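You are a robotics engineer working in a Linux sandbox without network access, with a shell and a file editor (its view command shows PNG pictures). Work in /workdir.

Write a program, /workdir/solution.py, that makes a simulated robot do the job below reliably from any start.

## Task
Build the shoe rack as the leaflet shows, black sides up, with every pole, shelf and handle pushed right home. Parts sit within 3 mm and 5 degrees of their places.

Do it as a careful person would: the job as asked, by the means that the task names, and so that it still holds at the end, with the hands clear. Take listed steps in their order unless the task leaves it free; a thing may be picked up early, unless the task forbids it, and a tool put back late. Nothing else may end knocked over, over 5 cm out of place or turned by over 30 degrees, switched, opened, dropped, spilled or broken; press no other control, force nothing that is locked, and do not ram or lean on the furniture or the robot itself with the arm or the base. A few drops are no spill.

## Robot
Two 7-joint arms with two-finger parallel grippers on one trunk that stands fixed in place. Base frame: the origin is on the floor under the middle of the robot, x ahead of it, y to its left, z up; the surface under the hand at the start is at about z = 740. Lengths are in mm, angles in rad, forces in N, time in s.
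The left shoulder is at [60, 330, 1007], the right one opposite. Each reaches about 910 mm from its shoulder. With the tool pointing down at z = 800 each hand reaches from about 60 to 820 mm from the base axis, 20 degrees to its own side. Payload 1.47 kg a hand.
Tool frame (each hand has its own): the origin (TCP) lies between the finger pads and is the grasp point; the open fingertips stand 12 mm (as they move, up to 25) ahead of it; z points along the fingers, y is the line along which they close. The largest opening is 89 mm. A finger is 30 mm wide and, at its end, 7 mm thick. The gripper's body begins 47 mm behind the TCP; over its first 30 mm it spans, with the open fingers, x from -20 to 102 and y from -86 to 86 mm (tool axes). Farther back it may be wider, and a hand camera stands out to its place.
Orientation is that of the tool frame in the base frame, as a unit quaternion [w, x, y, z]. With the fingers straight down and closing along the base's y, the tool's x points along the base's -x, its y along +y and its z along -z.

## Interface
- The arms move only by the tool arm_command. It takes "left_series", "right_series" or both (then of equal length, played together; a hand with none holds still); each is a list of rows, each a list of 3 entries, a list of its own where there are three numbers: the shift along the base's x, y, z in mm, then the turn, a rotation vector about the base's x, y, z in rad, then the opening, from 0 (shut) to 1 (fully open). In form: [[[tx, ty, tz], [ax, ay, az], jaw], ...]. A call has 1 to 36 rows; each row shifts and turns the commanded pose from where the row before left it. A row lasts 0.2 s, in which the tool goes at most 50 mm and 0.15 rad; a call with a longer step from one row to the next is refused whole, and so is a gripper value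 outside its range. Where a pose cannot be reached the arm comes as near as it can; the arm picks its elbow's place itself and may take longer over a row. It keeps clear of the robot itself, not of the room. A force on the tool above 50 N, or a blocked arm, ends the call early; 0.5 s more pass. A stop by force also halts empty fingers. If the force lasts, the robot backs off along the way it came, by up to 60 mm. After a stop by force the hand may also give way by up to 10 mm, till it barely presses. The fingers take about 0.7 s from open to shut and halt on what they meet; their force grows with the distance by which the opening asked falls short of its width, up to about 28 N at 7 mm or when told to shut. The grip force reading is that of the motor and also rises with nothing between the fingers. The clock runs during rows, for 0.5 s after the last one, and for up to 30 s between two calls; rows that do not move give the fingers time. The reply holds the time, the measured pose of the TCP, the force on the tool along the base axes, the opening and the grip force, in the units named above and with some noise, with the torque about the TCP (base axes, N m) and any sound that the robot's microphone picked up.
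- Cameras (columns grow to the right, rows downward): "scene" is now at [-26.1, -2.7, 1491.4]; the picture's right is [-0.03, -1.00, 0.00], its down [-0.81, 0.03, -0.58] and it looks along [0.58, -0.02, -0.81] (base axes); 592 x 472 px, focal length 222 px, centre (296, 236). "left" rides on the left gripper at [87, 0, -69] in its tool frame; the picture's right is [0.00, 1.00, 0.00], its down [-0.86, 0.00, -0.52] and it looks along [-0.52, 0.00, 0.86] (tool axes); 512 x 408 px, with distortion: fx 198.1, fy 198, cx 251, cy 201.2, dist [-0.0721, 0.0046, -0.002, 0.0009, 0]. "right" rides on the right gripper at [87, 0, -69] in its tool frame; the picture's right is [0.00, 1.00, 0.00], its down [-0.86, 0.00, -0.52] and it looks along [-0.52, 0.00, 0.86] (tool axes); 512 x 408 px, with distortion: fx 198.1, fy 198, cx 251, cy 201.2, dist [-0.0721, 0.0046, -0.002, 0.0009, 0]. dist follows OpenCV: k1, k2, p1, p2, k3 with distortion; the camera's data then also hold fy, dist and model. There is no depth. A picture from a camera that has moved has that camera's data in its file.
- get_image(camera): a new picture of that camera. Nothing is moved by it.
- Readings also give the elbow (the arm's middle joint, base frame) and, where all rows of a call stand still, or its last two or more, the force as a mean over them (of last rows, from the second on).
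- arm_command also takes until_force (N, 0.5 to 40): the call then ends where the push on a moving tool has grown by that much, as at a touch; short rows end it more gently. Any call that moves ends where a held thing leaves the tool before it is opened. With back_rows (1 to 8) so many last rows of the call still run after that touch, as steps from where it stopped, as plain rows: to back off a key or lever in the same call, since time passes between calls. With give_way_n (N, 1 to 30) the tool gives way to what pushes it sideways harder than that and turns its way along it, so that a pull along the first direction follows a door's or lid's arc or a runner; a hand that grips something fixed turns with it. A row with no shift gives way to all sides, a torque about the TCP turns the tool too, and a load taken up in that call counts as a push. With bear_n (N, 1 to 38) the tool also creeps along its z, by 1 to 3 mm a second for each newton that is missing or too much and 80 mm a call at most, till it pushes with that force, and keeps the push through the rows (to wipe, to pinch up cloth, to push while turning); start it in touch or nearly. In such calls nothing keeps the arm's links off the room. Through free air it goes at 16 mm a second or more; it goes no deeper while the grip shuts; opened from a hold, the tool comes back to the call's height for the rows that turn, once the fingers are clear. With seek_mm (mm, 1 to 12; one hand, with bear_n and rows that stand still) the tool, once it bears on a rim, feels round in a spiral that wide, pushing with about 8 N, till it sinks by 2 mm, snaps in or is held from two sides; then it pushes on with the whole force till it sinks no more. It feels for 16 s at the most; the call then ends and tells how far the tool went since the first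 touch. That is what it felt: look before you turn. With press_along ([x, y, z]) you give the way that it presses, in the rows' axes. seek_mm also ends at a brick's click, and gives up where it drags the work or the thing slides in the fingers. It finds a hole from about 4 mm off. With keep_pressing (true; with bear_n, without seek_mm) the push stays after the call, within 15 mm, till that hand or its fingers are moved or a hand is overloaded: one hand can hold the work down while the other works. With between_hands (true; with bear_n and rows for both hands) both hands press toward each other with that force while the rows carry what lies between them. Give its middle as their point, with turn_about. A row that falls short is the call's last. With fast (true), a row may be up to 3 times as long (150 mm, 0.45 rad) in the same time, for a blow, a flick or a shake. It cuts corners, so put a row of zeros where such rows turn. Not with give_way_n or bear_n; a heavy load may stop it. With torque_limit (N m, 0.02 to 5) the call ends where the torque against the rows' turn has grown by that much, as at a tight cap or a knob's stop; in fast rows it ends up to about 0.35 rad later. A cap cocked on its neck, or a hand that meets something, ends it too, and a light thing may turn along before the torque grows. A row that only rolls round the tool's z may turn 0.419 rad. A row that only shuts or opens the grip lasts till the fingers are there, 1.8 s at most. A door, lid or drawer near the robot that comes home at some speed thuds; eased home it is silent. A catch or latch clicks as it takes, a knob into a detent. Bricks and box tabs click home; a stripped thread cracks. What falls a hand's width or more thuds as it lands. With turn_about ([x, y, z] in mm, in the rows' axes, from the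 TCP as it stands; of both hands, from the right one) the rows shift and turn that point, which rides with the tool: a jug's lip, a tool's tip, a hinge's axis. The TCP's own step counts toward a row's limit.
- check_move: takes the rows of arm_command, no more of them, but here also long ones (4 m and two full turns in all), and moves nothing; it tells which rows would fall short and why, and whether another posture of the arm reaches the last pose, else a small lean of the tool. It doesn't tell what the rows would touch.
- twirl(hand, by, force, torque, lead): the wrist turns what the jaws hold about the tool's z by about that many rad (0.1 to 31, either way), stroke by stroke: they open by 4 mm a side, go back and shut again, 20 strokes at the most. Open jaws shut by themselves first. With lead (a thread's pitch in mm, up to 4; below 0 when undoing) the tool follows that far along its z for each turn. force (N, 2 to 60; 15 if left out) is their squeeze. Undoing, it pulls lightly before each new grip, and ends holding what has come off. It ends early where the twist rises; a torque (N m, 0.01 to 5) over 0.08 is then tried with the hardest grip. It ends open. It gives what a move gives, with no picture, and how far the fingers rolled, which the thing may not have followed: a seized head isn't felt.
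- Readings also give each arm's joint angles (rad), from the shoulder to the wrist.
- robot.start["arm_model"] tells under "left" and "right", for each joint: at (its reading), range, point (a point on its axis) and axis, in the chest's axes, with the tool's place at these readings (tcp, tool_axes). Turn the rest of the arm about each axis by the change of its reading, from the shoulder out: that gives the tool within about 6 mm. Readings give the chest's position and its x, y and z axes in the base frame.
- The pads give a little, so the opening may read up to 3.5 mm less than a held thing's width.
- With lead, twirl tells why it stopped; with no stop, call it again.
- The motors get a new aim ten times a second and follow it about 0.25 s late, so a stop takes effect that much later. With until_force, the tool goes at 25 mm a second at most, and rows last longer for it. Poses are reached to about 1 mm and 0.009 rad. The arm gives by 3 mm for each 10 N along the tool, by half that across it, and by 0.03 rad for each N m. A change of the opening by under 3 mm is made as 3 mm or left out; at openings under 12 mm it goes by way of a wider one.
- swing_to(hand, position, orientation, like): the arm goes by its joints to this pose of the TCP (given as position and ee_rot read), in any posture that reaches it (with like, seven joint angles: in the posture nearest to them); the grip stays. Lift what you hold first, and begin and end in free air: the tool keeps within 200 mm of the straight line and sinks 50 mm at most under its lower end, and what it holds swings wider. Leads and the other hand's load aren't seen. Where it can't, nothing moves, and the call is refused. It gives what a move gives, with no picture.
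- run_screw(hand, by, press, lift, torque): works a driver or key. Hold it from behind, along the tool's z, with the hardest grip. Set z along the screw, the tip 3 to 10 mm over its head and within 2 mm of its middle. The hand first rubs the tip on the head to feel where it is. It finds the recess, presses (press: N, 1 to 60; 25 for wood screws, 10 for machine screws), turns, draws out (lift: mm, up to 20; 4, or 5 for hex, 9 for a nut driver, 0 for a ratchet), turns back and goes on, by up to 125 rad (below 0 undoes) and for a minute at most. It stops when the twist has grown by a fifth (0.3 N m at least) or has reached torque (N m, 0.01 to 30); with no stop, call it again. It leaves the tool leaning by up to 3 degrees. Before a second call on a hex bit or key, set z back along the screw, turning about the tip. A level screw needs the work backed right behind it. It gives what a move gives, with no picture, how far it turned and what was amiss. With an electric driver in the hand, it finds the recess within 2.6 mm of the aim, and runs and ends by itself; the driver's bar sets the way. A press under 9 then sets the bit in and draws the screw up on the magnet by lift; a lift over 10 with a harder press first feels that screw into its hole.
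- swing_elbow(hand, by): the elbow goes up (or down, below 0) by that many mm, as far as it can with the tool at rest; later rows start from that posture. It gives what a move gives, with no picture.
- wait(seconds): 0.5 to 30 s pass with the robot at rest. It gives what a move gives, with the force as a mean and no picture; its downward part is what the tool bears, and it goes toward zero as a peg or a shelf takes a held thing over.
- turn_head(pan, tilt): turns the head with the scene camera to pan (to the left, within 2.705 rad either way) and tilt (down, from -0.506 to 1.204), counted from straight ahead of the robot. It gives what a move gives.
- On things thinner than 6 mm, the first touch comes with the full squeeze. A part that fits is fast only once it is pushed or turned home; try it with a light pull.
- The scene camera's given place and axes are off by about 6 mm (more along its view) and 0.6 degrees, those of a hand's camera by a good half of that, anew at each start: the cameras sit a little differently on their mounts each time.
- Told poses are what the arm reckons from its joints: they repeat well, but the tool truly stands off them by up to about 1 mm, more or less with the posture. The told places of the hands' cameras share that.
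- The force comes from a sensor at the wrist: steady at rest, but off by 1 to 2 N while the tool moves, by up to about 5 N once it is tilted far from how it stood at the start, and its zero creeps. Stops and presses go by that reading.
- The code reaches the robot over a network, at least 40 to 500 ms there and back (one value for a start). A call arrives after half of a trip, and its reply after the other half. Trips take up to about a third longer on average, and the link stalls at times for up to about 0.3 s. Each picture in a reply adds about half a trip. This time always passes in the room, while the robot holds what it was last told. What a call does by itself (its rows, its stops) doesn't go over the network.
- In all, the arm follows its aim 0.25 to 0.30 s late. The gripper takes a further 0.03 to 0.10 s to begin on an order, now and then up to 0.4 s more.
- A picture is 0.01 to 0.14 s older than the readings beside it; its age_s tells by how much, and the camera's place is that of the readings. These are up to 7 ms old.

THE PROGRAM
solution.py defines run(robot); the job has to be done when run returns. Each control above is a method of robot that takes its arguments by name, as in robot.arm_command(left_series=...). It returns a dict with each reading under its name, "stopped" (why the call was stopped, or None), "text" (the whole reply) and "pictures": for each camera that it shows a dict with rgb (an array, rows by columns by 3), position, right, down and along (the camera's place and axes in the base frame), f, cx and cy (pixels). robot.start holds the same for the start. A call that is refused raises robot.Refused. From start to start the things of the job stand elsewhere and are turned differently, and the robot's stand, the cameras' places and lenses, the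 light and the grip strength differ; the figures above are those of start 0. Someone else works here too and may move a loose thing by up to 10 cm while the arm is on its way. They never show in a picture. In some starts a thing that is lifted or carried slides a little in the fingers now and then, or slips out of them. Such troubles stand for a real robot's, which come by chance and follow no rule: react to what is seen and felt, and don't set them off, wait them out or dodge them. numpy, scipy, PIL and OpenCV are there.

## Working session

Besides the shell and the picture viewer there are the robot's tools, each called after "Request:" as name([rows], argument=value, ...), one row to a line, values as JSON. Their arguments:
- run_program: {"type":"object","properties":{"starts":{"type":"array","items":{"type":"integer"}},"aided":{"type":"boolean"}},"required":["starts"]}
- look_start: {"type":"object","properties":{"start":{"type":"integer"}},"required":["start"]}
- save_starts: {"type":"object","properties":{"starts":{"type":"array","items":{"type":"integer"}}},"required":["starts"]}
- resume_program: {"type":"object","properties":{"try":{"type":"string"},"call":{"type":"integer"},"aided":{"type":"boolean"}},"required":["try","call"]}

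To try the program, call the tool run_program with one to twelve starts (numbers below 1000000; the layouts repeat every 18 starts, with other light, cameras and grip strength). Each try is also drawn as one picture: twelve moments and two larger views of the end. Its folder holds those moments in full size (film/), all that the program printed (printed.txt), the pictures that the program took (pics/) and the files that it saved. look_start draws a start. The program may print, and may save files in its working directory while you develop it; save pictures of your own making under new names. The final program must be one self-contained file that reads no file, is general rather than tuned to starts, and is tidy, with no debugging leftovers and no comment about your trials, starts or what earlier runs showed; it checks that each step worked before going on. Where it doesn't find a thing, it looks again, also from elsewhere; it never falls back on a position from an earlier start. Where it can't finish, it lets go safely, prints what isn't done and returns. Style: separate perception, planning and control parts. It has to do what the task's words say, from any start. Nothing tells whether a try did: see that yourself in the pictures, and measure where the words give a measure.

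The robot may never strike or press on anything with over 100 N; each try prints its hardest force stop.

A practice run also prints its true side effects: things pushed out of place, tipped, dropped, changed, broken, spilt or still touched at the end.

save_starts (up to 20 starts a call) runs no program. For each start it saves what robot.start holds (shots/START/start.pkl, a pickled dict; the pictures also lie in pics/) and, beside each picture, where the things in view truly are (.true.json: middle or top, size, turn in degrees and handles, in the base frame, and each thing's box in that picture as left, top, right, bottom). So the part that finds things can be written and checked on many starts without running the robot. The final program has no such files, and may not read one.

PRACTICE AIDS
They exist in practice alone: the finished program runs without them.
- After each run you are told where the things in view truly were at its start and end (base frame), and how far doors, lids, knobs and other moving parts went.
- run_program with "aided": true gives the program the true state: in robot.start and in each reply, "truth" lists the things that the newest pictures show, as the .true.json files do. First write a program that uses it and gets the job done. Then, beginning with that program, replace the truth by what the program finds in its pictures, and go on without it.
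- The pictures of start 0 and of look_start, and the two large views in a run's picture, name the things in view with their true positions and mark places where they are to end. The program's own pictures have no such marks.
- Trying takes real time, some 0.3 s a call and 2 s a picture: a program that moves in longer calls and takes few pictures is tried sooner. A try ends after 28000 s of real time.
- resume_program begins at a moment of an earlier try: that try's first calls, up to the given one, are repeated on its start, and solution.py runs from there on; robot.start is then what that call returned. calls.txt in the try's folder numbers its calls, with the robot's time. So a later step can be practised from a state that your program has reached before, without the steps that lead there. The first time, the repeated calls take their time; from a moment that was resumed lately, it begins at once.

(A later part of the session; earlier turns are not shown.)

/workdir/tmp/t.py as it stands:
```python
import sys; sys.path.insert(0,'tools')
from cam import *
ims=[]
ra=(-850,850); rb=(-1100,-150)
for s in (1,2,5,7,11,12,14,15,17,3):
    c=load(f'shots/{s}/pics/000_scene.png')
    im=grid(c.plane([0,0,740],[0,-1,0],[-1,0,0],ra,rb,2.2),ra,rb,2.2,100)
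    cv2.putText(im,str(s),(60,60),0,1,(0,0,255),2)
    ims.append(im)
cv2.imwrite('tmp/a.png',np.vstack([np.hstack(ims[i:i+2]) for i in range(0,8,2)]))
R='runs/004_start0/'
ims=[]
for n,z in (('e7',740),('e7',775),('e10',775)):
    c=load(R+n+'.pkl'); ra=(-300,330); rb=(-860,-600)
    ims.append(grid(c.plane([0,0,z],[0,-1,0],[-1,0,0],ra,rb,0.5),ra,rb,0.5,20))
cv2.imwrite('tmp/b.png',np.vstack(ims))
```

```bash
cd /workdir; sed -n 195,320p src/e_job.py
```

```text
            self.track_rack(hand)
            raise Mishap("the socket was not where it was expected")
        layout.rack = settle_on_sockets(view, layout.shelf(storey), sockets) @ shift(-storey * TIER * UP)
        return sockets

    # ---- pressing ----

    def press_home(self, hand, top, dome, ignore, force):
        """Presses with the shut fingertips on a spot that is at top once the part is home.

        dome is the spot's radius, or 0 where it is flat. Returns how far above home it ends.
        """
        arms = self.arms
        if arms.jaw[hand] > 0:
            arms.grip(hand, 0)
        contact = FINGERTIPS if dome else FINGERTIPS - FINGER_HALF_WIDTH * AHEAD

        def approach(heading, tilt):
            touching = tool_pose(top - dome * UP, heading, tilt) @ shift(-contact - dome * UP)
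            return [shift(rise * UP) @ touching for rise in (22, 0)]

        tilts = tilts_near(5, 5, 30)
        hover, home = approach(*self.planner.best_stance(hand, top, approach, 0, tilts, ignore, swings=(0, -30, 30)))
        self.go(hand, hover, ignore)
        arms.align(hand, hover, contact, 1.0)
        free, wanted = arms.force(hand), place(home, contact)[2]
        arms.touch(hand, -28 * UP, 3.0, 2.5)
        height, push = arms.press(hand, contact, force, wanted - 8, free)
        arms.travel(hand, [hover], 10.0)
        if height < wanted - 4:
            raise Mishap("the part was not under the fingers that were to press it")
        return height - wanted

    # ---- poles ----

    def fit_pole(self, hand, storey, signs):
        self.rest(OTHER[hand])
        if (storey, signs) not in self.layout.rack_poles:
            if not self.arms.load[hand]:
                self.fetch_pole(hand, self.layout.socket(storey, signs))
            self.insert_pole(hand, storey, signs)
        top, name = self.layout.pole_top(storey, signs), ("pole", storey, signs)
        if not any(self.press_home(hand, top, POLE_RADIUS, [name], force) < HOME for force in (35.0, 45.0)):
            raise Mishap("the pole did not go home")

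    def track_block(self, hand, empty_holes):
        outline = functools.partial(block_outline, empty_holes=empty_holes)
        self.layout.block, _ = fit(self.look(hand), outline, self.layout.block, (2, 2, 0, 0, 0, 0.005))

    def fetch_pole(self, hand, socket):
        """Draws a pole from the block, in a hold that also suits its socket. A pole's frame is at its lower tip."""
        layout, arms, planner = self.layout, self.arms, self.planner
        own = [hole for hole in layout.full_holes if (hole < 4) == (hand == "left")]
        hole = min(own, key=lambda hole: abs(hole - 3.5))

        def holding(tip, heading, tilt, depth):
            return tool_pose(tip + (POLE_LENGTH - depth) * UP, heading, tilt)

        def approach(heading, hold):
            return [holding(layout.hole_floor(hole) + rise * UP, heading, *hold) for rise in (hold[1] + 35, 0)]

        holds = {(tilt, depth): cost + max(POLE_GRIPS) - depth
                 + planner.strain(hand, [holding(socket + 16 * UP, planner.bearing(hand, socket), tilt, depth)], 10)
                 for tilt, cost in tilts_near(15, 0, 35).items() for depth in POLE_GRIPS}
        stance = planner.best_stance(hand, layout.hole_floor(hole), approach, 24, holds, [("hole", hole)])
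        arms.grip(hand, 24)
        self.go(hand, approach(*stance)[0])
        self.track_block(hand, layout.empty_holes())
        hover, grasp = approach(*stance)
        if arms.follow(hand, [grasp], 5.0, until_force=5.0):
            arms.align(hand, grasp, np.zeros(3), 0.7)
            arms.take(hand, level(layout.hole_floor(hole), stance[0]), POLE_RODS, ("hole", hole), (7, 12))
        load = arms.load[hand]
        if not load:
            arms.grip(hand, 24)
            arms.travel(hand, [hover], 15.0)
            self.sight_block(hand)
            raise Mishap("no pole came between the fingers")
        arms.move_by(hand, (BLOCK_SIZE[2] - BLOCK_FLOOR + 30) * UP, 6.0)
        self.track_block(hand, layout.empty_holes() + [hole])
        tip = layout.hole_floor(hole) + (arms.pose(hand)[2, 3] - load.taken_at[2, 3]) * UP
        load.pose = inverse(arms.pose(hand)) @ level(tip, stance[0])

    def insert_pole(self, hand, storey, signs):
        layout, arms, load = self.layout, self.arms, self.arms.load[hand]
        socket, tip = layout.socket(storey, signs), origin_of(load.pose)

        def above_socket(heading, tilt):
            return [level(socket + rise * UP, heading) @ inverse(load.pose) for rise in (20, -SOCKET_DEPTH)]

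        heading, _ = self.planner.best_stance(hand, socket, above_socket, 10, {0: 0}, swings=(0, -20, 20, -40, 40))
        self.go(hand, level(socket + 25 * UP, heading) @ shift(-45, 0, 0) @ inverse(load.pose))
        socket = self.sight_sockets(hand, storey, [signs])[signs]
        hover = level(socket + 16 * UP, heading) @ inverse(load.pose)
        arms.travel(hand, [hover], 15.0)
        arms.align(hand, hover, tip, 0.6)
        if not arms.touch(hand, -29 * UP, 4.0) or place(arms.pose(hand), tip)[2] > socket[2] - FREE_DEPTH / 2:
            arms.travel(hand, [shift(10 * UP) @ hover], 10.0)
            self.feel_for_tip(hand, place(layout.shelf(storey), corner(0.4 * signs[0], 0.7 * signs[1], CLOTH_TOP)), heading)
            raise Mishap("the pole did not go into its socket")
        arms.touch(hand, -14 * UP, 19.0)
        arms.release(hand, 26)
        layout.full_holes.remove(load.source[1])
        layout.rack_poles.append((storey, signs))
        arms.move_by(hand, (max(POLE_GRIPS) + 42) * UP)

    def feel_for_tip(self, hand, spot, heading):
        """Finds how far a pole has slid in the fingers, by touching its tip on a known spot."""
        arms, load = self.arms, self.arms.load[hand]
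        hover = level(spot + 40 * UP, heading) @ inverse(load.pose)
        self.go(hand, hover)
        if arms.touch(hand, -55 * UP, 2.5, 3.0):
            load.pose = load.pose @ shift((spot - origin_of(arms.pose(hand) @ load.pose)) * UP)
        arms.travel(hand, [hover], 15.0)

    # ---- panels ----

    def fit_panel(self, hand, storey):
        self.rest(OTHER[hand])
        if not self.arms.load[hand]:
            self.fetch_panel(hand, storey)
        self.slide_panel_on(hand, storey)

    def fetch_panel(self, hand, storey):
        """Draws a panel off its stand. A panel's frame is in the middle of its top edge."""
        layout, arms = self.layout, self.arms
```

```bash
cd /workdir; cat src/c_plan.py
```

```text
# ======================================================================================
# Planning
# ======================================================================================

UPPER_ARM, FOREARM = 297.7, 351.1
WRIST_BACK, WRIST_ASIDE = 247.0, 76.0
EASY_STRETCH, FAIR_STRETCH, FULL_STRETCH = 600.0, 615.0, 636.0   # from the shoulder to the wrist
EASY_FOLD, FULL_FOLD = 128.0, 108.0
CAMERA_IN_TOOL = np.array([87.0, 0.0, -69.0])


class Layout:
    """Where the parts are believed to be, and what of the rack stands."""

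    def __init__(self):
        self.rack = None          # pose of the base shelf
        self.block = self.leaflet = None
        self.full_holes = list(range(8))
        self.spare_shelves, self.stands, self.spare_handles = {}, {}, {}
        self.full_slots = {hand: [-1, 1] for hand in HANDS}
        self.top_level = 0
        self.rack_poles, self.rack_panels, self.rack_handles = [], [], []

    def fence_off_leaflet(self):
        """The leaflet leans back from behind the left spare shelf, to the left of the block."""
        to_rack = inverse(self.rack)
        behind = place(to_rack @ self.spare_shelves["left"], [corner(*signs) for signs in CORNERS])[:, 0].max()
        beside = place(to_rack @ self.block, (0, BLOCK_SIZE[1] / 2, 0))[1]
        self.leaflet = self.rack @ shift(behind + 15, beside + 20 + LEAFLET_SIZE[1] / 2, 0) @ turn(LEAFLET_LEAN * LEFT)

    def shelf(self, storey):
        return self.rack @ shift(0, 0, storey * TIER)

    def socket(self, storey, signs):
        return place(self.shelf(storey), corner(*signs))

    def open_sockets(self, storey):
        return [signs for signs in CORNERS if (storey, signs) not in self.rack_poles and signs[1] not in self.rack_handles]

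    def pole_top(self, storey, signs):
        return self.socket(storey, signs) + (POLE_LENGTH - SOCKET_DEPTH) * UP

    def rack_end(self, storey, side):
        """The pose midway between the mouths of the two sockets at one end of a shelf."""
        return self.shelf(storey) @ shift(0, side * HALF_LENGTH, SHELF_HEIGHT)

    def hole_floor(self, hole):
        return place(self.block, hole_in_block(hole, BLOCK_FLOOR))

    def empty_holes(self):
        return [hole for hole in range(8) if hole not in self.full_holes]

    def slot(self, hand, slot):
        """The pose of the middle of a panel's top edge; slot 1 is the one further from the rack."""
        return self.stands[hand] @ shift(0, slot * SIDE[hand] * PANEL_PITCH / 2, STAND_SIZE[2] + PANEL_HEIGHT)

    def boxes(self):
        """Everything that is in the way, by name: the pose of its foot's middle, and its size."""
        pole = (2 * POLE_RADIUS + 4, 2 * POLE_RADIUS + 4, POLE_LENGTH)
        shelf = (2 * HALF_SPAN + 17, 2 * HALF_LENGTH + 17, SHELF_HEIGHT)
        panel = (2 * (HALF_SPAN + SLEEVE_RADIUS), 2 * SLEEVE_RADIUS, PANEL_HEIGHT)
        boxes = {"table": (shift(600, 0, TABLE_Z - 40), (860, 1800, 40))}
        if self.rack is None:
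            return boxes
        boxes["block"] = (self.block, BLOCK_SIZE)
        boxes["leaflet"] = (self.leaflet, LEAFLET_SIZE)
        boxes.update({("hole", hole): (shift(self.hole_floor(hole)), pole) for hole in self.full_holes})
        boxes.update({("spare", hand): (pose, shelf) for hand, pose in self.spare_shelves.items()})
        for hand, slots in self.full_slots.items():
            boxes.update({("slot", hand, slot): (self.slot(hand, slot) @ shift(-PANEL_HEIGHT * UP), panel) for slot in slots})
        boxes.update({("shelf", storey): (self.shelf(storey), shelf) for storey in range(self.top_level + 1)})
        for storey, signs in self.rack_poles:
            boxes["pole", storey, signs] = (shift(self.pole_top(storey, signs) - POLE_LENGTH * UP), pole)
        boxes.update({("panel", storey, side): (self.rack_end(storey, side), panel) for storey, side in self.rack_panels})
        boxes.update({("handle", side): (self.rack_end(2, side), panel[:2] + (62,)) for side in self.rack_handles})
        return boxes


def tool_pose(tcp, heading, tilt):
    """Fingers down, the camera toward heading; with tilt the fingers lean that way too."""
    ahead = np.array([np.cos(heading), np.sin(heading), 0])
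    return frame(tcp, np.sin(tilt) * ahead - np.cos(tilt) * UP, np.cos(tilt) * ahead + np.sin(tilt) * UP)


def viewing_pose(target, heading, tilt, distance, off_axis=22 * DEG):
    """The tool pose from which the hand's camera sees target, that far off the fingers' direction."""
    sight = CAMERA_IN_TOOL + distance * np.array([-np.sin(off_axis), 0, np.cos(off_axis)])
    return tool_pose(target, heading, tilt) @ shift(-sight)


def stages(start, route, most_turn=0.7):
    """Cuts a route into parts, none of which turns the hand by much more than most_turn."""
    stage, turned = [], 0.0
    for goal in route:
        angle = np.linalg.norm(difference(start, goal)[1])
        count = int(angle / most_turn) + 1
        for k in range(count):
            if stage and turned + angle / count > most_turn:
                yield stage
                stage, turned = [], 0.0
            stage.append(blend(start, goal, (k + 1) / count))
            turned += angle / count
        start = goal
    yield stage


def tilts_near(liked, least, most):
    """Tilts between two limits in degrees, each with a cost that grows away from the liked one."""
    return {tilt * DEG: abs(tilt - liked) / 2.5 for tilt in range(least, most + 1, 5)}


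def hand_balls(opening):
    """Balls (x, y, z, radius) in the tool frame that cover the gripper and its camera."""
    tip, gap = fingertip_reach(opening), opening / 2
    balls = [(92, 0, -80, 20), (60, 0, -106, 10), (0, 0, -195, 41), (0, 0, -247, 48), (0, 0, -68, 25)]
    for s in (1, -1):
        balls += [(x, s * (gap + 3.5), tip - 5, 5) for x in (-10, 10)]
        balls += [(x, s * (gap + 6), tip - 22, 8) for x in (-8, 8)]
        balls += [(0, s * (gap + 9), tip - 42, 14), (0, s * (gap + 26), -48, 14), (0, s * (46 + 0.6 * gap), -52, 13)]
        balls += [(-43, s * 8, z, 15) for z in (-86, -106)]
        balls += [(0, s * 27, -70, 26), (0, s * 20, -110, 32), (0, s * 10, -150, 39)]
    return np.array(balls, float)


def rod_balls(a, b, radius):
    points = spaced(a, b, max(2 * radius, 20))
    return np.column_stack([points, np.full(len(points), radius)])


class Planner:
    """Chooses among hand poses and ways by how well the arm reaches and keeps clear."""

    def __init__(self, robot, layout):
        self.layout = layout
        chest = np.array(robot.start["chest position"])
        self.shoulder = {hand: chest + robot.start["arm_model"][hand]["point"][0] for hand in HANDS}

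    def bearing(self, hand, point):
        """The direction from the shoulder to a point, seen from above."""
        offset = point - self.shoulder[hand]
        return np.arctan2(offset[1], offset[0])

    def wrists(self, hand, poses):
        along = poses[..., :3, 2]
        back = poses[..., :3, 3] - WRIST_BACK * along
        home = self.shoulder[hand] - back
        return back + WRIST_ASIDE * unit(home - along * np.sum(home * along, axis=-1, keepdims=True))

    def stretch(self, hand, poses):
        return np.linalg.norm(self.wrists(hand, poses) - self.shoulder[hand], axis=-1)

    def elbow_droop(self, hand, pose, elbow):
        """How far the elbow is under the highest place that it can have with the hand at this pose."""
        line = unit(self.wrists(hand, pose) - self.shoulder[hand])
        arm = elbow - self.shoulder[hand]
        bulge = arm - line * (arm @ line)
        return np.linalg.norm(bulge) * np.hypot(line[0], line[1]) - bulge[2]

    def balls(self, hand, poses, opening, load=None):
        """For each pose, balls that cover the hand, what it holds, the wrist and the forearm."""
        local = hand_balls(opening) if load is None else np.vstack([hand_balls(opening), load])
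        centres = np.einsum("nij,kj->nki", poses[:, :3, :3], local[:, :3]) + poses[:, None, :3, 3]
        wrists = self.wrists(hand, poses)
        home = unit(self.shoulder[hand] - wrists)
        rise = unit(UP - home * home[:, 2:])
        span = self.stretch(hand, poses)[:, None]
        angle = np.arccos(np.clip((FOREARM ** 2 + span ** 2 - UPPER_ARM ** 2) / (2 * FOREARM * span), -1, 1)) + 0.15
        lengths = np.array([0, 60, 120, 180, 240, 300])[None, :, None]
        arm = wrists[:, None] + lengths * (np.cos(angle) * home + np.sin(angle) * rise)[:, None]
        return np.concatenate([centres, arm], axis=1), np.concatenate([local[:, 3], [56, 50, 48, 48, 52, 56]])

    def gaps(self, hand, poses, opening, load=None, ignore=()):
        """For each pose, the least distance between the arm with its load and anything else."""
        centres, radii = self.balls(hand, poses, opening, load)
        least = np.full(len(poses), np.inf)
        for name, (foot, size) in self.layout.boxes().items():
            if name not in ignore:
                outside = np.abs(place(inverse(foot @ shift(0, 0, size[2] / 2)), centres)) - np.divide(size, 2)
                distance = np.linalg.norm(np.maximum(outside, 0), axis=-1) + np.minimum(outside.max(axis=-1), 0)
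                least = np.minimum(least, (distance - radii).min(axis=1))
        return least

    def strain(self, hand, path, opening, load=None, ignore=(), margin=25.0):
        """What speaks against a path: coming near things, and stretching or folding the arm far."""
        poses = [path[0]]
        for start, end in zip(path, path[1:]):
            offset, rotation = difference(start, end)
            count = int(max(np.linalg.norm(offset) / 25, np.linalg.norm(rotation) / 0.12)) + 1
            poses += [blend(start, end, (k + 1) / count) for k in range(count)]
        poses = np.array(poses)
        gaps, stretch = self.gaps(hand, poses, opening, load, ignore), self.stretch(hand, poses)
        crowding = np.sum(np.maximum(margin - gaps, 0) ** 2) / margin + 100 * max(4 - gaps.min(), 0)
        effort = max(stretch.max() - EASY_STRETCH, EASY_FOLD - stretch.min(), 0)
        excess = max(stretch.max() - FULL_STRETCH, FULL_FOLD - stretch.min(), 0)
        return crowding + effort ** 2 / 30 + 100 * excess

    def within_reach(self, hand, pose, most_tilt=0):
        """The pose, tilted by up to most_tilt degrees and then drawn toward the shoulder, as far as the arm needs."""
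        home = unit((self.shoulder[hand] - origin_of(pose)) * (1, 1, 0))
        for _ in range(most_tilt // 5):
            if self.stretch(hand, pose) > FAIR_STRETCH:
                pose = turn(5 * DEG * np.cross(UP, home), origin_of(pose)) @ pose
        for _ in range(3):
            pose = shift(home * max(self.stretch(hand, pose) - FAIR_STRETCH, 0)) @ pose
        return pose

    def route(self, hand, start, goal, opening, load=None, ignore=()):
        """Poses that lead from start to goal: straight, or up and over."""
        routes = [[goal]]
        for rise, most_tilt in itertools.product((0, 40, 80, 130, 180, 240), (0, 30)):
            height = max(start[2, 3], goal[2, 3]) + rise
            over = [self.within_reach(hand, shift((height - pose[2, 3]) * UP) @ pose, most_tilt) for pose in (start, goal)]
            routes.append(over + [goal])

        def cost(route):
            length = np.linalg.norm(np.diff([origin_of(pose) for pose in [start] + route], axis=0), axis=1).sum()
            return length / 10 + self.strain(hand, [start] + route, opening, load, ignore, margin=45.0)

        return min(routes, key=cost)

    def best_stance(self, hand, point, path_for, opening, manners, ignore=(), swings=(0, -15, 15, -30, 30, -50, 50, -75, 75)):
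        """The heading and manner for working at a point; path_for gives the poses that they lead to.

        manners holds the choices other than the heading, such as tilts, each with what speaks against it.
        """
        def cost(stance):
            swing, manner = stance
            path = path_for(self.bearing(hand, point) + swing * DEG, manner)
            return abs(swing) / 5 + manners[manner] + self.strain(hand, path, opening, None, ignore)

        swing, manner = min(itertools.product(swings, manners), key=cost)
        return self.bearing(hand, point) + swing * DEG, manner

    def best_hold(self, hand, holds, paths, opening, ignore=()):
        """Of the hand's poses on a part, in order of liking, the one that suits the part's paths best."""
        def cost(index):
            return 2 * index + sum(self.strain(hand, [pose @ holds[index] for pose in path], opening, None, ignore)
                                   for path in paths)

        return holds[min(range(len(holds)), key=cost)]

    def rest(self, hand):
        """A pose off to the hand's side, clear of the rack and of the other arm."""
        y = SIDE[hand] * 400.0 if self.layout.rack is None else self.layout.rack[1, 3] + SIDE[hand] * 440.0
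        tcp = np.array([300.0, y, 1180.0])
        return tool_pose(tcp, self.bearing(hand, tcp), 0)
```

```bash
cd /workdir; cat src/b_see.py
```

```text
# ======================================================================================
# Perception
# ======================================================================================

LIGHT, WOOD = 0, 1


class View:
    """A picture with its camera: samples brightness and wood colour at points in space."""

    def __init__(self, picture, pose=None):
        self.pose = self.told_pose(picture) if pose is None else pose
        self.focal = np.array([picture["f"], picture.get("fy", picture["f"])], np.float32)
        self.centre = np.array([picture["cx"], picture["cy"]], np.float32)
        self.distortion = [float(k) for k in picture.get("dist", np.zeros(5))]
        rgb = np.asarray(picture["rgb"], np.float32)
        light = rgb.mean(axis=2)
        bright = np.percentile(light, 85)
        white = np.median(rgb[light > 0.8 * bright], axis=0)
        smooth = cv2.GaussianBlur(rgb / white, (0, 0), 0.7)
        wood = (smooth[..., 0] - smooth[..., 2]) / (smooth[..., 0] + smooth[..., 2] + 0.15)
        self.layers = np.dstack([light / bright, 2 * wood]).astype(np.float32)

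    @staticmethod
    def told_pose(picture):
        return frame(picture["position"], picture["along"], picture["right"])

    @property
    def eye(self):
        return origin_of(self.pose)

    def project(self, points):
        """Pixel positions of points; far outside the picture for those behind the camera."""
        local = (np.asarray(points, np.float32) - self.eye.astype(np.float32)) @ self.pose[:3, :3].astype(np.float32)
        depth = np.maximum(local[..., 2], 1e-2)
        x, y = np.clip(local[..., 0] / depth, -2.4, 2.4), np.clip(local[..., 1] / depth, -2.4, 2.4)
        k1, k2, p1, p2, k3 = self.distortion
        r2 = x * x + y * y
        gain = 1 + r2 * (k1 + r2 * (k2 + r2 * k3)) + 2 * (p1 * y + p2 * x)
        return np.stack([x * gain + p2 * r2, y * gain + p1 * r2], axis=-1) * self.focal + self.centre

    def sample(self, pixels, layer):
        """Values at rows of pixel positions, from the layer named for each row; NaN where unseen."""
        pixels = np.ascontiguousarray(pixels, np.float32)
        values = cv2.remap(self.layers, pixels, None, cv2.INTER_LINEAR, borderValue=(np.nan, np.nan))
        return np.where(np.reshape(layer, (-1, 1)) == WOOD, values[..., WOOD], values[..., LIGHT])

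    def hide(self, points):
        """Leaves out the part of the picture that a convex body with these corners covers."""
        hull = cv2.convexHull(np.round(self.project(points)).astype(np.int32))
        cv2.fillConvexPoly(self.layers, hull, (np.nan, np.nan))

    def hide_gripper(self, tool, opening):
        tip = fingertip_reach(opening)
        for sign in (1, -1):
            for half_width, part in ((15.5, [(0, tip), (8, tip), (0, tip - 45), (8, tip - 45)]),
                                     (9, [(0, tip - 14), (14, tip - 14), (0, tip - 45), (18, tip - 45)]),
                                     (13, [(0, tip - 42), (22, tip - 42), (-5, -50), (48, -50), (48, -43)])):
                points = [(x, sign * max(opening / 2 + y, 0), z) for y, z in part for x in (-half_width, half_width)]
                self.hide(place(tool, points))
        for y in range(-90, 90, 20):
            self.hide(place(tool, list(itertools.product((-22, 22), (y, y + 20), (-46, -70)))))


def fingertip_reach(opening):
    """How far the fingertips stand ahead of the TCP."""
    return 24 - 12 * (opening / 89) ** 2


# An outline is an array with a row for each bit of edge: its place, the direction in which the
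# picture gets brighter (or more wood-coloured) across it, and the layer that shows it.

def edges(points, directions, layer=LIGHT):
    points, directions = np.broadcast_arrays(points, unit(directions))
    return np.column_stack([points, directions, np.full(len(points), layer)])


def ring_edges(centre, radius, count=20, layer=LIGHT):
    """A level circle that is darker inside."""
    angles = np.arange(count) * 2 * np.pi / count
    outward = np.column_stack([np.cos(angles), np.sin(angles), 0 * angles])
    return edges(centre + radius * outward, outward, layer)


def tube_edges(a, b, radius, eye, bright, step=6):
    points = spaced(a, b, step)
    across = unit(np.cross(np.subtract(b, a), points - eye))
    sense = -1 if bright else 1
    return np.vstack([edges(points + s * radius * across, sense * s * across) for s in (1, -1)])


def dome_edges(centre, axis, radius, eye, bright, count=9):
    """The rounded end of a tube that points along axis."""
    across = unit(np.cross(axis, centre - eye))
    forward = unit(np.cross(centre - eye, across))
    angles = np.linspace(0.15, np.pi - 0.15, count)[:, None]
    outward = np.cos(angles) * across + np.sin(angles) * forward
    return edges(centre + radius * outward, -outward if bright else outward)


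def board_outline(size, eye, step=16):
    """The silhouette of a wooden box that stands on its frame's origin."""
    rows = []
    for axis, sign in itertools.product((0, 1), (1, -1)):
        outward, along = sign * np.eye(3)[axis], np.eye(3)[1 - axis]
        facing = eye @ outward > size[axis] / 2
        middle = outward * size[axis] / 2 + (0 if facing else size[2]) * UP
        half = along * (size[1 - axis] / 2 - 5)
        rows.append(edges(spaced(middle - half, middle + half, min(step, size[1 - axis] / 6)), -outward, WOOD))
    return np.vstack(rows)


def block_outline(eye, empty_holes=()):
    holes = [ring_edges(hole_in_block(hole), HOLE_RADIUS) for hole in empty_holes]
    return np.vstack([board_outline(BLOCK_SIZE, eye)] + holes)


def pole_tops_outline(eye, full_holes):
    """The block with the rounded tops of its poles, which mirror no wood."""
    tops = [hole_in_block(hole, BLOCK_FLOOR + POLE_LENGTH - POLE_RADIUS) for hole in full_holes]
    return np.vstack([board_outline(BLOCK_SIZE, eye)] + [ring_edges(top, POLE_RADIUS, 8, WOOD) for top in tops])


def stand_outline(eye):
    return board_outline(STAND_SIZE, eye)


def cloth_outline(eye):
    rows = []
    for sign in (1, -1):
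        rows.append(edges(spaced((-85, sign * 183.5, CLOTH_TOP), (85, sign * 183.5, CLOTH_TOP), 12), sign * LEFT))
        rod = tube_edges((sign * 91, -172, 24), (sign * 91, 172, 24), 6, eye, bright=False, step=20)
        rows.append(rod[rod[:, 3] * sign > 0])
    return np.vstack(rows)


def end_bar_outline(side, step):
    ys = {edge: side * HALF_LENGTH + edge * END_BAR_WIDTH / 2 for edge in (1, -1)}
    return np.vstack([edges(spaced((-78, y, END_BAR_TOP), (78, y, END_BAR_TOP), step), -edge * LEFT) for edge, y in ys.items()])


def shelf_outline(eye, open_sockets=()):
    rings = [ring_edges(corner(*signs), SOCKET_BORE) for signs in open_sockets]
    return np.vstack([cloth_outline(eye), end_bar_outline(1, 12), end_bar_outline(-1, 12)] + rings)


def rack_end_outline(eye, side, with_panel):
    """The cloth's long edges in one half of a shelf, and the end bar or the sleeves of the panel that hides it."""
    cloth = cloth_outline(eye)
    sleeves = [tube_edges(corner(x, side, SHELF_HEIGHT + 45), corner(x, side, SHELF_HEIGHT + PANEL_HEIGHT), SLEEVE_RADIUS, eye, False)
               for x in (1, -1)]
    return np.vstack([cloth[(cloth[:, 1] * side > -40) & (np.abs(cloth[:, 1]) < 180)],
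                      *(sleeves if with_panel else [end_bar_outline(side, 8)])])


def half_handle_outline(eye, leg):
    """In a handle's frame, x leads from between the collars' seats to the bar, and y along the bar."""
    y = leg * HALF_SPAN
    parts = ((POLE_RADIUS - PEG_LENGTH, -5, POLE_RADIUS), (2, COLLAR_LENGTH - 2, COLLAR_RADIUS),
             (COLLAR_LENGTH + 3, HANDLE_HEIGHT - HANDLE_BEND, HANDLE_RADIUS))
    rows = [tube_edges((start, y, 0), (end, y, 0), radius, eye, True, 3) for start, end, radius in parts]
    rows.append(tube_edges((HANDLE_HEIGHT, leg * 3, 0), (HANDLE_HEIGHT, y - leg * HANDLE_BEND, 0), HANDLE_RADIUS, eye, True, 5))
    return np.vstack(rows + [dome_edges(np.array([POLE_RADIUS - PEG_LENGTH, y, 0]), -AHEAD, POLE_RADIUS, eye, True)])


def handle_outline(eye):
    return np.vstack([half_handle_outline(eye, leg) for leg in (1, -1)])


def search(view, outline, poses, width, contrast=0.12):
    """Scores each pose by how clearly the outline shows there, width mm to either side of its edges."""
    rows = outline(place(inverse(poses[len(poses) // 2]), view.eye))
    scores = []
    for batch in np.array_split(np.asarray(poses, np.float32), len(poses) // 2000 + 1):
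        sides = []
        for sense in (1, -1):
            points = np.column_stack([rows[:, :3] + sense * width * rows[:, 3:6], np.ones(len(rows))])
            placed = (points.astype(np.float32) @ batch[:, :3].reshape(-1, 4).T).reshape(len(rows), -1, 3)
            sides.append(view.sample(view.project(placed), rows[:, 6]))
        scores.append(np.nan_to_num(np.tanh((sides[0] - sides[1]) / contrast)).mean(axis=0))
    return np.concatenate(scores)


def poses_around(pose, reach, step, yaw_reach=0.0, yaw_step=1.0):
    """A grid of poses shifted in a pose's own xy plane and turned about its z."""
    def grid(limit, stride):
        return np.arange(-int(limit / stride), int(limit / stride) + 1) * stride

    xs, ys = (grid(limit, step) for limit in np.broadcast_to(reach, 2))
    offsets = np.array(list(itertools.product(xs, ys, [0]))) @ pose[:3, :3].T
    turned = np.array([pose @ turn(yaw * UP) for yaw in grid(yaw_reach, yaw_step)])
    poses = np.repeat(turned[:, None], len(offsets), axis=1)
    poses[:, :, :3, 3] += offsets
    return poses.reshape(-1, 4, 4)


def best_pose(view, outline, poses, width, contrast=0.12):
    scores = search(view, outline, poses, width, contrast)
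    return poses[np.argmax(scores)], float(scores.max())


def measure_edges(view, rows, pose, reach):
    """For each bit of edge: its place, its normal in the picture, the offset (px) and strength found."""
    points = place(pose, rows[:, :3])
    pixels = view.project(points)
    normals = rows[:, 3:6] @ pose[:3, :3].T
    across = view.project(points + 0.5 * normals) - pixels
    sight = unit(points - view.eye)
    tangents = np.where(np.abs(rows[:, 5:6]) < 1e-9, np.cross(pose[:3, 2], normals), np.cross(sight, normals))
    along = unit(view.project(points + 0.5 * unit(tangents)) - pixels)
    across = unit(across - along * np.sum(across * along, axis=1, keepdims=True))
    offsets = np.arange(-reach - 1.5, reach + 1.51, 0.5)
    spots = pixels[:, None] + offsets[:, None] * across[:, None]
    profile = sum(view.sample(spots + k * along[:, None], rows[:, 6]) for k in (-0.7, 0, 0.7)) / 3
    seen = np.isfinite(profile).all(axis=1)
    profile = np.nan_to_num(profile)
    slope = (profile[:, 4:] + profile[:, 3:-1] - profile[:, 1:-3] - profile[:, :-4]) / 3
    offsets = offsets[2:-2]
    is_peak = (slope[:, 1:-1] >= slope[:, :-2]) & (slope[:, 1:-1] >= slope[:, 2:])
    appeal = is_peak * np.sqrt(np.maximum(slope[:, 1:-1], 0)) * np.exp(-0.5 * (offsets[1:-1] / reach) ** 2)
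    peak = np.argmax(appeal, axis=1) + 1
    before, top, after = (slope[np.arange(len(rows)), peak + k] for k in (-1, 0, 1))
    found = offsets[peak] + 0.25 * np.clip((after - before) / np.maximum(2 * top - before - after, 1e-9), -1, 1)
    strength = np.where(appeal.max(axis=1) > 0, top, 0)
    return points[seen], across[seen], found[seen], strength[seen]


def fit(view, outline, pose, spread, reaches=(4, 3, 2, 1.5, 1.5), faint=0.02, pivot=(0, 0, 0)):
    """Draws a pose onto the edges in the view.

    spread says how far the pose may be off along and about its own axes. Blur shifts all edges to
    their bright or dark side alike, so that shift is fitted too. Returns the pose and the share of
    the outline that edges back.
    """
    spread, probes = np.asarray(spread, float), np.repeat([0.5, 2e-3], 3)
    start, change, support = pose, np.zeros(7), 0.0
    for reach in reaches:
        rows = outline(place(inverse(pose), view.eye))
        points, across, offsets, strength = measure_edges(view, rows, pose, reach)
        local = place(inverse(pose), points)
        moves = [view.project(place(nudge(pose, probe, pivot), local)) - view.project(points) for probe in np.diag(probes)]
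        slopes = np.column_stack([np.einsum("kni,ni->nk", moves, across) / probes * spread, np.full(len(offsets), 0.4)])
        weights = strength ** 2 / (strength ** 2 + faint ** 2)
        step, change[6] = np.zeros(7), 0
        for scale in (reach, reach / 2, reach / 2.5, reach / 2.5):
            trust = weights / (1 + ((offsets - slopes @ step) / scale) ** 2) ** 2 / 0.5 ** 2
            step = np.linalg.solve(slopes.T * trust @ slopes + np.eye(7), slopes.T * trust @ offsets - change)
        change += step
        pose = nudge(start, change[:6] * spread, pivot)
        support = float(np.sum(weights * (np.abs(offsets - slopes @ step) < 0.8)) / len(rows))
    return pose, support


def find_on_table(view, outline, guess, reach, yaw_reach, step=6.0, contrast=0.12):
    """Searches round a guess for a thing that lies on the table. Returns its pose and a score."""
    pose, score = best_pose(view, outline, poses_around(guess, reach, step, yaw_reach, step / 150), step, contrast)
    pose, _ = best_pose(view, outline, poses_around(pose, step, step / 3, step / 150, step / 450), step / 2, contrast)
    pose, _ = fit(view, outline, pose, (3, 3, 0, 0, 0, 0.02), (3, 2, 2))
    return pose, score


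def find_block(view, guess, full_holes):
    """The pose of the block, or None. Its ends may merge with a stand, so the poles settle its place lengthwise."""
    pose, score = find_on_table(view, block_outline, guess, 110, 10 * DEG, 5, 0.3)
    with_tops = functools.partial(pole_tops_outline, full_holes=full_holes)
    pose, _ = best_pose(view, with_tops, poses_around(pose, (0, 60), 1.0), 4, 0.3)
    return fit(view, block_outline, pose, (2, 2, 0, 0, 0, 0.005), (2, 1.5))[0] if score > 0.5 else None


def find_stand(view, guess):
    """The pose of a panel stand, or None."""
    pose, score = find_on_table(view, stand_outline, guess, 70, 10 * DEG, 5, 0.3)
    return pose if score > 0.4 else None


def find_bore(view, guess, radius, reach, rim=1.6, contrast=0.15):
    """The middle of a dark, level opening near a guess and at the guess's height, or None."""
    def mouth(eye):
        return ring_edges(np.zeros(3), radius)

    pose, score = best_pose(view, mouth, poses_around(shift(guess), reach, 1.0), rim, contrast)
    if score < 0.7:
        return None
    pose, _ = best_pose(view, mouth, poses_around(pose, 2, 0.5), rim / 2, 2 * contrast)
    pose, support = fit(view, mouth, pose, (2, 2, 0, 0, 0, 0), (2, 1.5, 1.5), faint=contrast / 7.5)
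    return origin_of(pose) if support > 0.65 else None


def find_sockets(view, shelf, reach, corners=CORNERS):
    """The sockets of a shelf that the view shows, by corner."""
    found = {signs: find_bore(view, place(shelf, corner(*signs)), SOCKET_BORE, reach) for signs in corners}
    return {signs: spot for signs, spot in found.items() if spot is not None}


def find_panel(view, guess, reach):
    """The pose of the middle of an upright panel's top edge, by the mouths of its sleeves, or None."""
    local = [(-HALF_SPAN, 0, 0), (HALF_SPAN, 0, 0)]
    mouths = [find_bore(view, spot, SLEEVE_BORE, reach, 1.1, 0.04) for spot in place(guess, local)]
    if mouths[0] is None or mouths[1] is None or abs(np.linalg.norm(mouths[1] - mouths[0]) - 2 * HALF_SPAN) > 4:
        return None
    return match_level(guess, local, mouths, np.ones(2))


def match_level(pose, local, seen, weights):
    """Shifts and turns a pose about the vertical so that its local points fall on those seen."""
    placed, seen = place(pose, local), np.asarray(seen)
    middle, seen_middle = (np.average(points, axis=0, weights=weights) for points in (placed, seen))
    a, b = placed - middle, seen - seen_middle
    yaw = np.arctan2(weights @ np.cross(a, b)[:, 2], weights @ np.sum(a[:, :2] * b[:, :2], axis=1) + 1e-9)
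    return shift((seen_middle - middle) * (1, 1, 0)) @ turn(yaw * UP, middle) @ pose


def settle_on_sockets(view, shelf, sockets):
    """The shelf's pose that agrees with the sockets seen; near ones count most."""
    weights = np.array([np.linalg.norm(spot - view.eye) ** -4 for spot in sockets.values()])
    return match_level(shelf, [corner(*signs) for signs in sockets], list(sockets.values()), weights / weights.sum())


def find_shelf_outline(view, guess, reach=120, yaw_reach=15 * DEG):
    """A level shelf, by its cloth and then its end bars. Returns the pose and the share backed by edges."""
    pose, _ = find_on_table(view, cloth_outline, guess, reach, yaw_reach)
    pose, _ = best_pose(view, shelf_outline, poses_around(pose, (4, 80), 2.0, 0.01, 0.005), 2.5)
    return fit(view, shelf_outline, pose, (3, 3, 0, 0, 0, 0.02), (3, 2, 1.5))


def find_rack_end(view, guess, side, with_panel):
    """A level shelf that is known to a few mm, by its end under the camera. Returns the pose and the share backed."""
    outline = functools.partial(rack_end_outline, side=side, with_panel=with_panel)
    pose, _ = best_pose(view, outline, poses_around(guess, (0, 16), 0.5), 2.5, 0.3)
    return fit(view, outline, pose, (2, 2, 0, 0, 0, 0.005), (2, 1.5, 1.5), pivot=corner(0, side))


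def find_held_shelf(view, guess, held_side):
    """The pose of a shelf that hangs by one end bar, from a view of its other end, or None."""
    far = [signs for signs in CORNERS if signs[1] != held_side]
    outline, pivot = functools.partial(shelf_outline, open_sockets=far), corner(0, held_side, END_BAR_TOP)
    candidates = []
    for pitches in np.split(np.arange(-40, 40) * 0.005 * held_side, 10):
        steps = itertools.product(np.arange(-4.5, 4.6, 1.5), pitches, np.arange(-0.04, 0.041, 0.004))
        poses = np.array([nudge(guess, (0, y, 0, pitch, 0, yaw), pivot) for y, pitch, yaw in steps])
        pose, _ = best_pose(view, outline, poses, 2.0)
        candidates.append(fit(view, outline, pose, (1, 2, 1, 0.02, 0.01, 0.02), (3, 2, 1.5), pivot=pivot))
    for pose, _ in sorted(candidates, key=lambda candidate: -candidate[1])[:3]:
        sockets = find_sockets(view, pose, 3, far)
        if len(sockets) == 2 and abs(np.linalg.norm(np.subtract(*sockets.values())) - 2 * HALF_SPAN) < 3:
            return settle_on_sockets(view, pose, sockets)
    return None


def find_shelf(view, guess, reach=120, yaw_reach=15 * DEG):
    """A level shelf, by its outline and then its sockets. Returns the pose and the sockets, or None."""
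    pose, _ = find_shelf_outline(view, guess, reach, yaw_reach)
    sockets = find_sockets(view, pose, 8)
    while len(sockets) >= 2:
        settled = settle_on_sockets(view, pose, sockets)
        misfit = {signs: np.linalg.norm(place(settled, corner(*signs)) - spot) / np.linalg.norm(spot - view.eye)
                  for signs, spot in sockets.items()}
        worst = max(misfit, key=misfit.get)
        if misfit[worst] < 0.02:
            return settled, sockets
        del sockets[worst]
    return None


def find_handle(view, guess, reach, yaw_reach):
    """The pose of a handle that lies on the table, or None."""
    pose, score = find_on_table(view, handle_outline, guess, reach, yaw_reach, 5.0, 0.06)
    return pose if score > 0.55 else None


def find_held_handle(view, guess, leg):
    """The pose of a handle that is held by its bar, from one leg in front of a dark shelf, or None.

    So near the camera, any error of its mount shows. The outline may therefore shift freely, but of
    that fit only the slide along the bar and the roll round it are kept.
    """
    outline, pivot = functools.partial(half_handle_outline, leg=leg), np.array([HANDLE_HEIGHT, leg * 60, 0])
    steps = itertools.product(np.arange(-3, 3.1, 1.5), np.arange(-16, 16.1, 1.0), np.arange(-0.4, 0.41, 0.02))
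    pose, _ = best_pose(view, outline, np.array([nudge(guess, (x, y, 0, 0, roll, 0), pivot) for x, y, roll in steps]), 1.5)
    pose, support = fit(view, outline, pose, (3, 3, 3, 0.01, 0.05, 0.01), (6, 4, 3, 3, 3), pivot=pivot)
    change = inverse(guess) @ pose
    slide, roll = place(change, pivot)[1] - pivot[1], difference(np.eye(4), change)[1][1]
    return nudge(guess, (0, slide, 0, 0, roll, 0), pivot) if support > 0.5 else None


def solve_mount(sightings, shelf):
    """How a hand camera truly sits, from its sightings of a shelf's sockets from several poses.

    A sighting is the camera's assumed pose, a corner and the direction to it in the camera's axes.
    Returns the step from the assumed pose to the true one, the shelf's pose and the typical misfit.
    """
    def shelf_at(values):
        return nudge(shelf, (values[6], values[7], 0, 0, 0, values[8]))

    def misfits(values):
        gaps = []
        for camera, signs, direction in sightings:
            spot = place(inverse(nudge(camera, values[:6])) @ shelf_at(values), corner(*signs))
            gaps.append((unit(spot) - direction) * 250)
        return np.concatenate(gaps + [values[:3] / 12, values[3:6] / 0.02])

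    result = least_squares(misfits, np.zeros(9), loss="cauchy", f_scale=0.7, x_scale=[1, 1, 1] + [4e-3] * 3 + [1, 1, 4e-3])
    return result.x[:6], shelf_at(result.x), float(np.median(np.linalg.norm(result.fun[:-6].reshape(-1, 3), axis=1)))


class Cameras:
    """Takes pictures. A hand camera's pose is the hand's pose with the camera's mount on it."""

    def __init__(self, robot, tools):
        self.robot = robot
        self.head = np.array(robot.start["head pan, tilt"])
        self.mount = {hand: inverse(tools[hand]) @ View.told_pose(robot.start["pictures"][hand]) for hand in HANDS}

    def overview(self, pan=0.0, tilt=0.0):
        """A picture from the head, turned by this much from how it stood at the start."""
        aim = np.add(self.robot.start["head pan, tilt"], (pan, tilt))
        if np.abs(aim - self.head).max() > 0.01:
            self.robot.turn_head(pan=float(aim[0]), tilt=float(np.clip(aim[1], -0.5, 1.2)))
            self.head = aim
        return View(self.robot.get_image(camera="scene")["pictures"]["scene"])

    def from_hand(self, hand, tool, opening):
        view = View(self.robot.get_image(camera=hand)["pictures"][hand], tool @ self.mount[hand])
        view.hide_gripper(tool, opening)
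        return view
```

```bash
cd /workdir; cat tools/t.py; cat tools/lg.py; ls tries | tail -20; cat tmp/trk.py | head -40
```

```text
import sys,pickle,glob,time,json
import numpy as np, cv2
from scipy.spatial.transform import Rotation
def loadsrc(g,parts=('a_head','b_see')):
    for p in parts: exec(compile(open(f'/workdir/src/{p}.py').read(),p,'exec'),g)
def draw(view,rgb,items,scale=3,crop=None,inv=np.linalg.inv):
    im=cv2.resize(rgb[:,:,::-1],None,fx=scale,fy=scale,interpolation=cv2.INTER_CUBIC)
    m=cv2.resize(np.isnan(view.layers[...,0]).astype(np.uint8),None,fx=scale,fy=scale,interpolation=cv2.INTER_NEAREST)
    cs,_=cv2.findContours(m,cv2.RETR_LIST,cv2.CHAIN_APPROX_NONE); cv2.drawContours(im,cs,-1,(255,128,0),1)
    for k,(outline,pose) in enumerate(items):
        T=inv(pose); rows=outline(T[:3,:3]@view.eye+T[:3,3])
        uv=(view.project(rows[:,:3]@pose[:3,:3].T+pose[:3,3])+0.5)*scale-0.5
        for u,v in uv:
            if abs(u)<9999 and abs(v)<9999: cv2.circle(im,(int(u*16),int(v*16)),16,[(0,0,255),(0,255,0),(0,255,255),(255,0,255)][k%4],-1,cv2.LINE_AA,4)
    if crop: im=im[crop[1]*scale:crop[3]*scale,crop[0]*scale:crop[2]*scale]
    return im
def montage(ims,out,width=1800):
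    H=max(i.shape[0] for i in ims); W=max(i.shape[1] for i in ims)
    ims=[cv2.copyMakeBorder(i,0,H-i.shape[0],0,W-i.shape[1],0) for i in ims]
    nc=max(1,min(len(ims),width//W))
    while len(ims)%nc: ims.append(ims[0]*0)
    cv2.imwrite(out,np.vstack([np.hstack(ims[i:i+nc]) for i in range(0,len(ims),nc)]))
def rundir(run):
    r=str(run).split('.'); return glob.glob('/workdir/runs/%03d_start%s'%(int(r[0]),r[1] if len(r)>1 else '*'))[0]
def loadview(g,run,n):
    d=rundir(run); m=pickle.load(open('%s/v%04d.pkl'%(d,n),'rb'))
    p=dict(m['picture'],rgb=cv2.imread('%s/v%04d.png'%(d,n))[:,:,::-1].copy()); v=g['View'](p,m['pose']); v.rgb=p['rgb']; v.meta=m
    if 'tool' in m: v.tool=m['tool']; v.hide_gripper(v.tool,m['opening'])
    return v
def loadstate(run,step):
    return pickle.load(open(rundir(run)+'/s%02d.pkl'%step,'rb'))
#!/usr/bin/env python3
"""lg.py RUN [from_step [to_step]] [-g regex] [-v regex] : compact log"""
import sys,glob,re
a=sys.argv[1:]; g=v=None
if '-g' in a: i=a.index('-g'); g=a[i+1]; del a[i:i+2]
if '-v' in a: i=a.index('-v'); v=a[i+1]; del a[i:i+2]
r_=a[0].split('.'); d=glob.glob('/workdir/runs/%03d_start%s'%(int(r_[0]),r_[1] if len(r_)>1 else '*'))[0]; lo=int(a[1]) if len(a)>1 else 0; hi=int(a[2]) if len(a)>2 else 999
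step=-1
for l in open(d+'/log.txt'):
    m=re.search(r'===== (\d+)',l)
    if m: step=int(m.group(1))
    if not lo<=step<=hi: continue
    if not m and ((g and not re.search(g,l)) or (v and re.search(v,l))): continue
    l=re.sub(r' T\[[^\]]*\]','',l); l=re.sub(r' j3 \S+ j7 \S+','',l); l=l.replace('  -> None','').replace(' z(0.000 0.000 1.000)','').replace('  ->',' ->'); l=re.sub(r'\|\d+\]',']',l); l=re.sub(r' +',' ',l)
    print(l.rstrip()[:230])
import sys,re; sys.path.insert(0,'tools')
from t import *
G=globals(); loadsrc(G)
np.set_printoptions(precision=1,suppress=True)
def cases():
    for d in sorted(glob.glob('runs/04[0-9]_start*')):
        run='%d.%s'%(int(d[5:8]),d.split('start')[1]); step=None; view=None; pose=None
        try: L=open(d+'/log.txt').readlines()
        except: continue
        for l in L:
            m=re.search(r'===== (\d+)',l)
            if m: step=int(m.group(1))
            m=re.search(r'view (\d+) (left|right)',l)
            if m: view=(int(m.group(1)),m.group(2))
            m=re.search(r'find_shelf_outline +-> \(<(\S+) (\S+) (\S+) y(\S+)',l)
            if m: pose=[float(x) for x in m.groups()]
            if 'track_rack' in l and '->' in l: yield run,step,view,level(pose[:3],pose[3]*DEG)
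def truth_end(V,pose,side):
    z=pose[2,3]+46+79-16.5; out=[]
    for x in (-1,1):
        c=place(pose,corner(x,side)); c[2]=z
        ps=[np.array(t['centre']) for t in V.meta['truth'] or [] if t['name'].endswith('pole') and np.linalg.norm(np.array(t['centre'])-c)<15]
        if not ps: return None
        out.append(ps[0])
    return np.array(out)
if __name__=='__main__':
    rows=[]
    for run,step,(n,hand),pose in cases():
        V=loadview(G,run,n); side=SIDE[hand]; T=truth_end(V,pose,side)
        if T is None: continue
        def err(p):
            e=place(p,[corner(-1,side),corner(1,side)])-T; e=e@p[:3,:3]; return [e[:,0].mean(),side*e[0,1],side*e[1,1]]
        p2,s=find_rack_end(V,pose,side,step in (9,16)) if 'find_rack_end' in G else (pose,0)
        rows.append([step,*err(pose),*err(p2),s])
        if np.abs(rows[-1][1:7]).max()>2.4: print(run,step,n,hand,np.array(rows[-1][1:7]),'%.2f'%s)
    R=np.array(rows); print(len(R))
    for st in sorted(set(R[:,0])):
        r=R[R[:,0]==st][:,1:]; print(st,len(r),'mean',r.mean(0),'sd',r.std(0),'minsup %.2f'%r[:,-1].min())ls: cannot access 'tries': No such file or directory
```

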